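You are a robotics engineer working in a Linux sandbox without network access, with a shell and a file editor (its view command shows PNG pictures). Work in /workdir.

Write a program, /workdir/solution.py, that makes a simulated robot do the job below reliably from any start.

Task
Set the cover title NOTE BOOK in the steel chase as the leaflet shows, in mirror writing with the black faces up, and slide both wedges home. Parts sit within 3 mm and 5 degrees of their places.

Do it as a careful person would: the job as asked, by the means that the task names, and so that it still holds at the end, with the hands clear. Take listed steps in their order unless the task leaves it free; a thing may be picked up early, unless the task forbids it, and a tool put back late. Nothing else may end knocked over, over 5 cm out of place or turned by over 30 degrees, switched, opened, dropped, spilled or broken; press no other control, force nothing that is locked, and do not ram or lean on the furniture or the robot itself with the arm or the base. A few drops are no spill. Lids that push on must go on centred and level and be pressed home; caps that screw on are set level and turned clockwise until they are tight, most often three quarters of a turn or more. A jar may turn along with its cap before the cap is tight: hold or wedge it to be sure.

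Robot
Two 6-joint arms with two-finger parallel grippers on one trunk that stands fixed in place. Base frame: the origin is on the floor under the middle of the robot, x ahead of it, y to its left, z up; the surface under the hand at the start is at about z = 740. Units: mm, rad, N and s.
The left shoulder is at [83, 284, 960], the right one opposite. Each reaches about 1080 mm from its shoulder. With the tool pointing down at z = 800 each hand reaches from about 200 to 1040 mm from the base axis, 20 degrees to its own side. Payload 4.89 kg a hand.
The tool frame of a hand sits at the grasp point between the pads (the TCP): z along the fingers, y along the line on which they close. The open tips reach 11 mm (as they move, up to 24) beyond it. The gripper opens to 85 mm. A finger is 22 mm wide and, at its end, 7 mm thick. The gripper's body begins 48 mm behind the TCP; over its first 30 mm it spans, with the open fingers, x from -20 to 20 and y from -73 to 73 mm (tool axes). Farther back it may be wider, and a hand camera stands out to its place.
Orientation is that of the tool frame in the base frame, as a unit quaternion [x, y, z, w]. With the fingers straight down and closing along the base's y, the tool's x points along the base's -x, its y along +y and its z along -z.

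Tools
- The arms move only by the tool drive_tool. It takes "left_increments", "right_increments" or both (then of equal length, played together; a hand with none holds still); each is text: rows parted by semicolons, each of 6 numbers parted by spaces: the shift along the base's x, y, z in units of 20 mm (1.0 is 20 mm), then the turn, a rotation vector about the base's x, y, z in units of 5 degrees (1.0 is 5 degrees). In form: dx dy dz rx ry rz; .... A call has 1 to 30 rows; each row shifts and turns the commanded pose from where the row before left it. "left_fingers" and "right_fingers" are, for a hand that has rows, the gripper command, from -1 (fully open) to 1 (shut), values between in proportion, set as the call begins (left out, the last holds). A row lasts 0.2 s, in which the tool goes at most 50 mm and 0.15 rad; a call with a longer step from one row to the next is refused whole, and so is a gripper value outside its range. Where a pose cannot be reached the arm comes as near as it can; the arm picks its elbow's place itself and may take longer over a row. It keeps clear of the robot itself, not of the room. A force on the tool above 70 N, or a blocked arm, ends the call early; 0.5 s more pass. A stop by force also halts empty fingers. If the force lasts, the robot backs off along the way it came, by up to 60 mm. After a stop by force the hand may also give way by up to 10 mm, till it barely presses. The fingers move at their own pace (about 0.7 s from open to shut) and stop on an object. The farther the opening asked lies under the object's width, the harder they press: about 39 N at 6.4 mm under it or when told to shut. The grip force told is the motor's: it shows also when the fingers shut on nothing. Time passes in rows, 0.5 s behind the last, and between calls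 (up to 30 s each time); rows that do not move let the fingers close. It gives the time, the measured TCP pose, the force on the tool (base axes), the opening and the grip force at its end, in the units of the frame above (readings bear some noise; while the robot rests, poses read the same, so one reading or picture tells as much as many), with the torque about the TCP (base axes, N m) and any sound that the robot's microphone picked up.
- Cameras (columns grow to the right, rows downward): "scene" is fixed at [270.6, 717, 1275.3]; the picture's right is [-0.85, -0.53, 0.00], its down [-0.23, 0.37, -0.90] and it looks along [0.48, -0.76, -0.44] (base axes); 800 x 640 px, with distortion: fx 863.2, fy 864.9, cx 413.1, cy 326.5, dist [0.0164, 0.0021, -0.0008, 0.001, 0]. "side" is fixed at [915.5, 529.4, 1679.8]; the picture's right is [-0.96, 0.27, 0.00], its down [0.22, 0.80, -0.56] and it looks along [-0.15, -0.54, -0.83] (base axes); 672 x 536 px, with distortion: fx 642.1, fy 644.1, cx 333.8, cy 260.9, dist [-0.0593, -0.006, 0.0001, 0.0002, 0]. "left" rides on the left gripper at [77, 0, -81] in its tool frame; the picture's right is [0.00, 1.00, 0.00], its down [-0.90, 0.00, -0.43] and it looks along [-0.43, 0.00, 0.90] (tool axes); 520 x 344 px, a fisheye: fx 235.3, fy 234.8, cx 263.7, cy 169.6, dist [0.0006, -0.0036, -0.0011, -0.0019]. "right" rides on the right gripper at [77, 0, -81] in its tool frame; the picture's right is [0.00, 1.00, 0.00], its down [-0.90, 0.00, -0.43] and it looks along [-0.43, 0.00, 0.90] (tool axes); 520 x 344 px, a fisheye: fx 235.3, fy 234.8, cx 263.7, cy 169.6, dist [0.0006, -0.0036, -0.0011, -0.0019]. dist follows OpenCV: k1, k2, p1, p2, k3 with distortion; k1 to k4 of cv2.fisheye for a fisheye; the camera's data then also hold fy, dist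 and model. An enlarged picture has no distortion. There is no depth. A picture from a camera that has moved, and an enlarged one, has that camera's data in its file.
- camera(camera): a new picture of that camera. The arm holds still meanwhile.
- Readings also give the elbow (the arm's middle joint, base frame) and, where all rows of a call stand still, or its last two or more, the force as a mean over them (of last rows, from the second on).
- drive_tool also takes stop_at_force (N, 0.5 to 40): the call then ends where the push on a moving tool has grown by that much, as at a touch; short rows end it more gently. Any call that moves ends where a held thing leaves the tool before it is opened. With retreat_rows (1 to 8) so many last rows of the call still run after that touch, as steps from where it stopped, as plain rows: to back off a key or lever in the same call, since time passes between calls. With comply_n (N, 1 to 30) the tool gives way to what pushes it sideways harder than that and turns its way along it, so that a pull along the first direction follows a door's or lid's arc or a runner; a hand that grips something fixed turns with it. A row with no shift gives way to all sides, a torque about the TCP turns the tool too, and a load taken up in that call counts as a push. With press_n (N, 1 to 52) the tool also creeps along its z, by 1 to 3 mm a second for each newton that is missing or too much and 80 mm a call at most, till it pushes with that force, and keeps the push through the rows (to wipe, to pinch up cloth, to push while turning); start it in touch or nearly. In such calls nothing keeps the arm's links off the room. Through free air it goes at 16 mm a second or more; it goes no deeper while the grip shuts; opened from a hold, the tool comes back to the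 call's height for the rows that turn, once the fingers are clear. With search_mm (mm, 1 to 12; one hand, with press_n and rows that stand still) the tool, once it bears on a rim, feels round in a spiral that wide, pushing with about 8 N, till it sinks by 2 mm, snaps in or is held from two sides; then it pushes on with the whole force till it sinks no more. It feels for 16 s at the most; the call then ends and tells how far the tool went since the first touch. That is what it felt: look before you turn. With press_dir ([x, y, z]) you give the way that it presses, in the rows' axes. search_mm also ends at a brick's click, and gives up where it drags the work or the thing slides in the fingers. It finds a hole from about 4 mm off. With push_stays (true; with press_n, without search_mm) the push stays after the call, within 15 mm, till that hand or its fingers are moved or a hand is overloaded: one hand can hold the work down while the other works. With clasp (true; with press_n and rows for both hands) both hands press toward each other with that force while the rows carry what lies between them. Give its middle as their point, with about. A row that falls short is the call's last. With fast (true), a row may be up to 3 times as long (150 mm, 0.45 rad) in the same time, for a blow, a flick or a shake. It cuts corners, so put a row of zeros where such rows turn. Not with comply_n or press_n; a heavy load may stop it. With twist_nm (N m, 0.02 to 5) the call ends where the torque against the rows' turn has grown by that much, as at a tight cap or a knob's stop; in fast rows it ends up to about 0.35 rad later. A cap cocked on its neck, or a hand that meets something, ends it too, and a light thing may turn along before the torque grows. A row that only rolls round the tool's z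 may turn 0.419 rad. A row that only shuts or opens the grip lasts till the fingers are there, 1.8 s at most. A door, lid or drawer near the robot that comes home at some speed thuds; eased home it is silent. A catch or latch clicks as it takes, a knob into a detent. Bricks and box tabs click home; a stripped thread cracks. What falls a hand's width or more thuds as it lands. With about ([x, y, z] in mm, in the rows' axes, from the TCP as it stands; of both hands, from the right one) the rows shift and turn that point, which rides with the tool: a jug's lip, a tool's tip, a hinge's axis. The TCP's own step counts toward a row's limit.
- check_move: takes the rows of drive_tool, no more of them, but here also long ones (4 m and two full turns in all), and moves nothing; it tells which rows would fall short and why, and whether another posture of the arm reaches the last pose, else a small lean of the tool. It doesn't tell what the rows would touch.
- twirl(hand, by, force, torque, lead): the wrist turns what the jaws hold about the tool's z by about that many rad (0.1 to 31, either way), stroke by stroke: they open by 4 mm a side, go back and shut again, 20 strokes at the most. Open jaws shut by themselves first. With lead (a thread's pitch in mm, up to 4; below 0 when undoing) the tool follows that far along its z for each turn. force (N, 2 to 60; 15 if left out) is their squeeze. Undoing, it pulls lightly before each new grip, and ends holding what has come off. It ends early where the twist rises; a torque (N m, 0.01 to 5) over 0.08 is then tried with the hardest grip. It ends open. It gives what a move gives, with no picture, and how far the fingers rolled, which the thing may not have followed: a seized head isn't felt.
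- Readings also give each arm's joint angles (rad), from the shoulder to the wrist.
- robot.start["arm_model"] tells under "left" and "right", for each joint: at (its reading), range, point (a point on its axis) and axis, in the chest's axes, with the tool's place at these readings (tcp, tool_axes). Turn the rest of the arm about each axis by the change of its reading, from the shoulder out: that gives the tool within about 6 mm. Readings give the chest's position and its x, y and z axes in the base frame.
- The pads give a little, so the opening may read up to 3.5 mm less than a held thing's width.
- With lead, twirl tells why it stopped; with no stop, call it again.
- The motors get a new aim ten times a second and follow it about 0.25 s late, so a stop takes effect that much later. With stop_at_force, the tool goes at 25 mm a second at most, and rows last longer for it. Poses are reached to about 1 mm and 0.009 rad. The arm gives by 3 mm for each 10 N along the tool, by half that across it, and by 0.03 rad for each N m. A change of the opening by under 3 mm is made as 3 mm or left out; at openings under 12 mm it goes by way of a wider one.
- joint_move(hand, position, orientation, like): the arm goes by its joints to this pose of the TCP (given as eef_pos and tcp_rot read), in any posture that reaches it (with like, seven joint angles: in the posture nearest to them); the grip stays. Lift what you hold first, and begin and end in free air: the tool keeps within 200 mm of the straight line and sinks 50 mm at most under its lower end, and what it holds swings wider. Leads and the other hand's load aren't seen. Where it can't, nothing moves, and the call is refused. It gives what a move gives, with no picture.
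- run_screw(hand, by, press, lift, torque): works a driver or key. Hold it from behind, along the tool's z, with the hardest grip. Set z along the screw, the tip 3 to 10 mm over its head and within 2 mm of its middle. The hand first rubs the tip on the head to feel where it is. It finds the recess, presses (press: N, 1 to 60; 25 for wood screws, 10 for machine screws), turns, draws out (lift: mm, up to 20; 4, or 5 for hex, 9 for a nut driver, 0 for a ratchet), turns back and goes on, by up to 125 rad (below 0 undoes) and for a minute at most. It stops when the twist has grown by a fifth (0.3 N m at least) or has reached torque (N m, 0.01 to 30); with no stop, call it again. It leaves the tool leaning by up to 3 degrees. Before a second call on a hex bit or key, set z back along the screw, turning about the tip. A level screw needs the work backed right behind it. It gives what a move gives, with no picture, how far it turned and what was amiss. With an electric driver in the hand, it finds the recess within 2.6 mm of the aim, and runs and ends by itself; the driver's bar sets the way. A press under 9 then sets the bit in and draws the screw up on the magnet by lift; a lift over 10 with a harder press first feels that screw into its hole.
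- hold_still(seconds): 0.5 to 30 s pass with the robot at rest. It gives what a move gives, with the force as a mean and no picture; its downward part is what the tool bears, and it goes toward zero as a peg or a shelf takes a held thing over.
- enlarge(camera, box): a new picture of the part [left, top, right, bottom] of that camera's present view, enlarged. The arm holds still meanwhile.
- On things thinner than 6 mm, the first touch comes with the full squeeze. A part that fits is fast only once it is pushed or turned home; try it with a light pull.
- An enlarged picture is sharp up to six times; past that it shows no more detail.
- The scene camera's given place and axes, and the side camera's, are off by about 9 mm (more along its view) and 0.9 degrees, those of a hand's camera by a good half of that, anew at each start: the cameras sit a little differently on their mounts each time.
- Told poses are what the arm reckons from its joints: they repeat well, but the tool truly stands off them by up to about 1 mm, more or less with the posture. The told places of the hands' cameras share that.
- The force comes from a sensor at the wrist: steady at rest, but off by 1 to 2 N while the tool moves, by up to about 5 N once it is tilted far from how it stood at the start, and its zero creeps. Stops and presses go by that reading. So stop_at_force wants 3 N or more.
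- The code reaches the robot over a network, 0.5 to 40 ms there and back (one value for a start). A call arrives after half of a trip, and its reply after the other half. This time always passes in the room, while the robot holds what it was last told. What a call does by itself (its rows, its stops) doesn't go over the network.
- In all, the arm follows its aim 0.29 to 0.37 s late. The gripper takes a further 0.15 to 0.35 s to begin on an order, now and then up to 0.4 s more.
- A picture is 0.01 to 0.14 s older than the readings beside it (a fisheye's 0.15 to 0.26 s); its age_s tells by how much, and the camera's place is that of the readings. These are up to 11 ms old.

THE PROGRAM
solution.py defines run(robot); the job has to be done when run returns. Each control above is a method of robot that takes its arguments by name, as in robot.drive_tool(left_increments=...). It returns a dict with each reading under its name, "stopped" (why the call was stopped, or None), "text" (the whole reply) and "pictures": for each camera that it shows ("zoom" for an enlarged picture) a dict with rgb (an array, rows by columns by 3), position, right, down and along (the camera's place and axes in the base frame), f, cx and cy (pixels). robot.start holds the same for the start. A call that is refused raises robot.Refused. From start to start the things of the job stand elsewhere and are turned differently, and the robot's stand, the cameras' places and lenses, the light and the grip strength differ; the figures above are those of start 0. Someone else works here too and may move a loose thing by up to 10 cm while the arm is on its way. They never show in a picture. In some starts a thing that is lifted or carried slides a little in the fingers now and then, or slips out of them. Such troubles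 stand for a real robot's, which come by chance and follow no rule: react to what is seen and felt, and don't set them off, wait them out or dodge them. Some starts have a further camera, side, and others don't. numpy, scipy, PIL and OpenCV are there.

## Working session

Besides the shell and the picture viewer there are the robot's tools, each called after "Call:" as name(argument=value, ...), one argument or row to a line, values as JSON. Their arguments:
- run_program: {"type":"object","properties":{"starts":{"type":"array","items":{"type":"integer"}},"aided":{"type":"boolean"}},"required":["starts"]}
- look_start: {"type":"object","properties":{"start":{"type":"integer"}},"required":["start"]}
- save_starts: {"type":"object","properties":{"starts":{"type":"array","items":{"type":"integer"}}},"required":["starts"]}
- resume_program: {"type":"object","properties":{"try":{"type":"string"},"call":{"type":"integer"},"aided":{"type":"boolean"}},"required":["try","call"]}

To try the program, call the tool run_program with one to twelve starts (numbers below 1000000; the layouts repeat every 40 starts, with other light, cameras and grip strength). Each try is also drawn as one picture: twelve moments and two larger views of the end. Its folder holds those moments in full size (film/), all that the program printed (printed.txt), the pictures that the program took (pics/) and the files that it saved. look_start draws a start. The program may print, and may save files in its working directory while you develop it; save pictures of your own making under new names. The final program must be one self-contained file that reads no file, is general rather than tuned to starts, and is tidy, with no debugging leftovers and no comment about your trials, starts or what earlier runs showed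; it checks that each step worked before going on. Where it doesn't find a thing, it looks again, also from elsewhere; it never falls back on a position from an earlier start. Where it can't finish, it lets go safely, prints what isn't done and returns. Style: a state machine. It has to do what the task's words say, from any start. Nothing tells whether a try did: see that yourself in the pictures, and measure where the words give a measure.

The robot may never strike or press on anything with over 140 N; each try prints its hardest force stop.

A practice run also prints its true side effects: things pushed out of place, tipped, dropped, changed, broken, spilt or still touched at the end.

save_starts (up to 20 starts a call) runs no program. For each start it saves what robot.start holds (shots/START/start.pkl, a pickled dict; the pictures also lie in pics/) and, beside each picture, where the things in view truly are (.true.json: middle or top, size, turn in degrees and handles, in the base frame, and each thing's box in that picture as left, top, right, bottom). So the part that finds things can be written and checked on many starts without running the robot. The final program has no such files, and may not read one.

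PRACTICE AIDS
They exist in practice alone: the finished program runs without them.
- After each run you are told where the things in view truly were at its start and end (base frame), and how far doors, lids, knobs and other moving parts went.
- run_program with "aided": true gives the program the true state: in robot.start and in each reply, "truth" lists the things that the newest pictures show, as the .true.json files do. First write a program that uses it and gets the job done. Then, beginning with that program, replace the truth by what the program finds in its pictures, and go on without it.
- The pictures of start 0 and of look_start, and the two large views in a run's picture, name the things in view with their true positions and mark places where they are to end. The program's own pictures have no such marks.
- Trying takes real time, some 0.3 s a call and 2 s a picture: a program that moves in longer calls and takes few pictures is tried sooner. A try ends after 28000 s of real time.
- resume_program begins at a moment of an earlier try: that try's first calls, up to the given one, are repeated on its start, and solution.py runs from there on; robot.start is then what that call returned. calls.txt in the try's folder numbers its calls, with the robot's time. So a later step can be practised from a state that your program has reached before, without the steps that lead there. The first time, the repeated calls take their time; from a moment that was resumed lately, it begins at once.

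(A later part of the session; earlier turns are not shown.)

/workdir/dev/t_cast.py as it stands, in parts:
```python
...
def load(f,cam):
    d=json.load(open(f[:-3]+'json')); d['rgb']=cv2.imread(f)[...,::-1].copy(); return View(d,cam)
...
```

View /tmp/a.png

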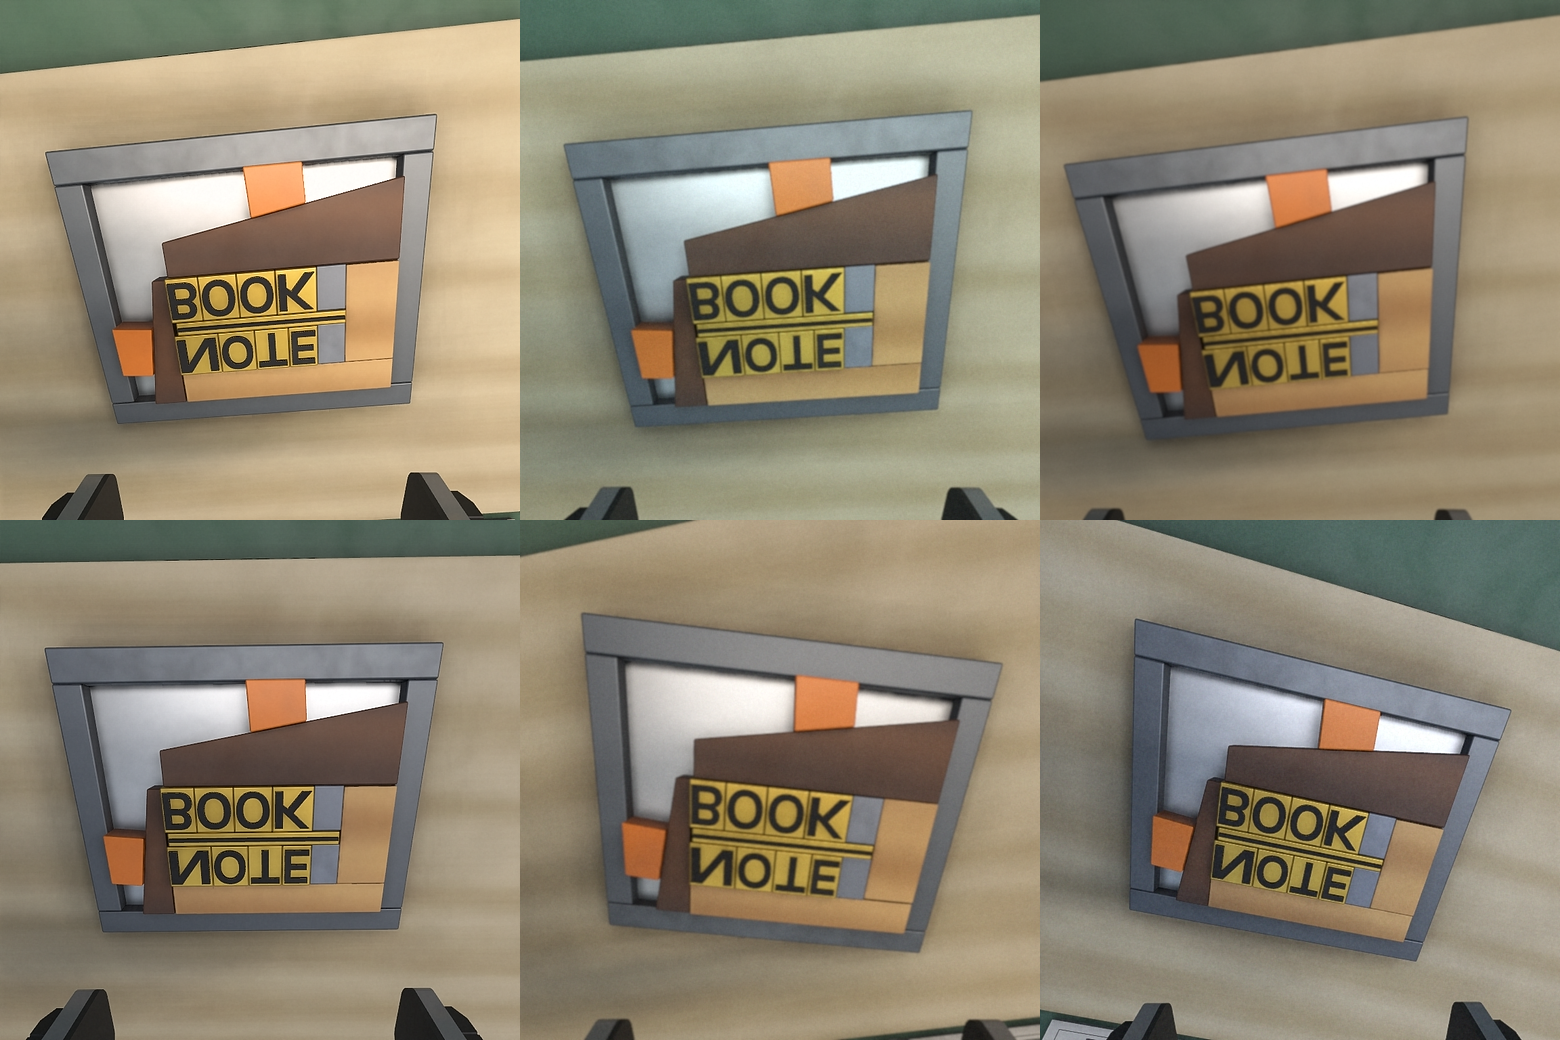

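View /workdir/runs/038_start2040/film.png

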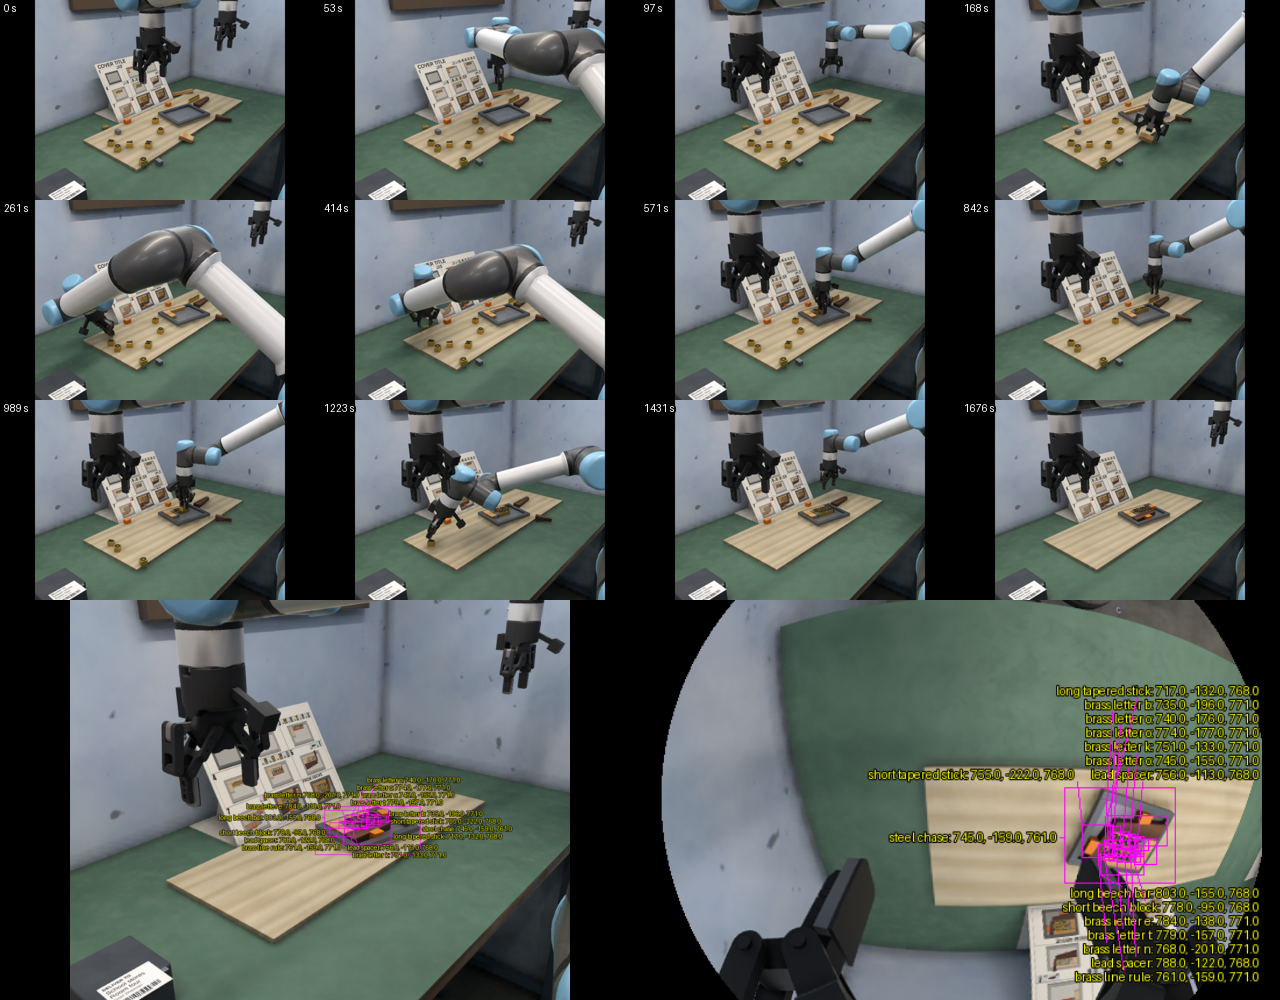

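```bash
cd /workdir && ls runs/038_start2040/pics | head -40 && python3 - <<'E'
import json,glob
for s in range(40):
    f=sorted(glob.glob(f'shots/{s}/pics/*.true.json'))
    for p in f:
        d=json.load(open(p))
        th=d if isinstance(d,list) else d.get('things',d)
        c=[t for t in th if 'chase' in json.dumps(t)]
        if c:
            if s in (0,5,7,31,1): print(s,c[0])
            break
E
```

```text
000_left.json
000_left.png
000_right.json
000_right.png
000_scene.json
000_scene.png
000_side.json
000_side.png
005_zoom.json
005_zoom.png
007_zoom.json
007_zoom.png
011_zoom.json
011_zoom.png
013_zoom.json
013_zoom.png
015_zoom.json
015_zoom.png
018_zoom.json
018_zoom.png
020_zoom.json
020_zoom.png
022_zoom.json
022_zoom.png
031_zoom.json
031_zoom.png
034_zoom.json
034_zoom.png
038_zoom.json
038_zoom.png
041_zoom.json
041_zoom.png
043_zoom.json
043_zoom.png
046_zoom.json
046_zoom.png
050_zoom.json
050_zoom.png
053_zoom.json
053_zoom.png
0 {'name': 'steel chase', 'centre': [745.0, -159.0, 761.0], 'size': [202.0, 162.0, 19.0], 'yaw': 76.0, 'tilt': 0, 'foot_top_z': [752.0, 771.0], 'box': [5, 107, 66, 204]}
1 {'name': 'steel chase', 'centre': [730.0, -263.0, 761.0], 'size': [202.0, 162.0, 19.0], 'yaw': -88.0, 'tilt': 0, 'foot_top_z': [752.0, 771.0], 'box': [30, 139, 110, 220]}
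5 {'name': 'steel chase', 'centre': [666.0, -250.0, 761.0], 'size': [202.0, 162.0, 19.0], 'yaw': 180.0, 'tilt': 0, 'foot_top_z': [752.0, 771.0], 'box': [48, 109, 132, 212]}
7 {'name': 'steel chase', 'centre': [715.0, -55.0, 761.0], 'size': [202.0, 162.0, 19.0], 'yaw': 87.0, 'tilt': 0, 'foot_top_z': [752.0, 771.0], 'box': [50, 157, 128, 227]}
31 {'name': 'steel chase', 'centre': [616.0, -301.0, 761.0], 'size': [202.0, 162.0, 19.0], 'yaw': 176.0, 'tilt': 0, 'foot_top_z': [752.0, 771.0], 'box': [38, 97, 115, 202]}
```

View /workdir/start0/pics/000_side.png

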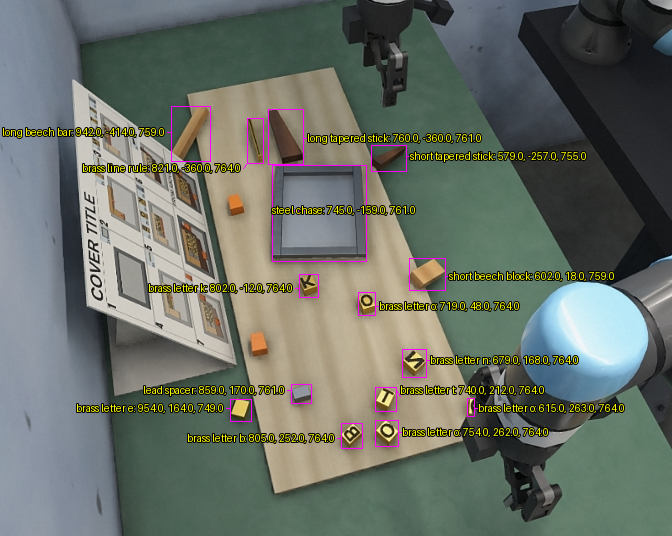

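```bash
cd /workdir && cmp solution.py dev/final_036.py && python3 -m py_compile solution.py && echo ok; grep -nE "open\(|pickle|truth|imwrite|\.save\(|TODO|debug|start [0-9]|trial run|layout" solution.py; grep -nE "^import|^from|print\(" solution.py; for d in runs/037_start* runs/038_start*; do echo "$d: $(grep -c 'slipped' $d/printed.txt) slips, $(grep -c 'met something' $d/printed.txt) touches, $(grep -c 'did not close' $d/printed.txt) missed, $(grep -c Trouble $d/printed.txt) all; $(tail -1 $d/printed.txt)"; done; sed -n 1,25p solution.py
```

```text
ok
7:import copy
8:import functools
9:import itertools
11:import cv2
12:import numpy as np
13:from scipy.optimize import least_squares
14:from scipy.spatial.transform import Rotation
2002:        print(f"The {self.part.kind.name} has slid in the fingers.")
2157:        print("Not done: " + ", ".join(undone) if undone else "The forme is set and locked.")
2166:            print(f"Trouble in step {state.__name__}: {trouble}")
runs/037_start2030: 0 slips, 1 touches, 0 missed, 1 all; The forme is set and locked.
runs/037_start2031: 2 slips, 0 touches, 0 missed, 2 all; The forme is set and locked.
runs/037_start2032: 0 slips, 0 touches, 0 missed, 0 all; The forme is set and locked.
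runs/037_start2033: 4 slips, 0 touches, 0 missed, 4 all; The forme is set and locked.
runs/037_start2034: 3 slips, 0 touches, 0 missed, 3 all; The forme is set and locked.
runs/037_start2035: 0 slips, 0 touches, 0 missed, 0 all; The forme is set and locked.
runs/038_start2036: 1 slips, 1 touches, 0 missed, 2 all; The forme is set and locked.
runs/038_start2037: 0 slips, 0 touches, 0 missed, 0 all; The forme is set and locked.
runs/038_start2038: 0 slips, 1 touches, 1 missed, 2 all; The forme is set and locked.
runs/038_start2039: 0 slips, 0 touches, 1 missed, 1 all; The forme is set and locked.
runs/038_start2040: 5 slips, 0 touches, 1 missed, 6 all; The forme is set and locked.
runs/038_start2041: 0 slips, 0 touches, 0 missed, 0 all; The forme is set and locked.
"""Sets NOTE BOOK in the steel chase and locks it up with the two wedges.

Lengths are in mm. A pose is a 4 x 4 matrix in the robot's base frame. The frame of the
chase has its origin on the floor, in the inner corner that the leaflet shows top left;
x runs to the right along the head, y towards the head (so the forme lies at y < 0).
"""
import copy
import functools
import itertools

import cv2
import numpy as np
from scipy.optimize import least_squares
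from scipy.spatial.transform import Rotation

UP = np.array([0.0, 0.0, 1.0])
DOWN = np.diag([-1.0, 1.0, -1.0])
COMPASS = np.array([(np.cos(a), np.sin(a)) for a in np.arange(40) * np.pi / 20])


# ---------------------------------------------------------------- geometry

def pose(position=(0, 0, 0), rotation=np.eye(3)):
    matrix = np.eye(4)
    matrix[:3, :3], matrix[:3, 3] = rotation, position
```

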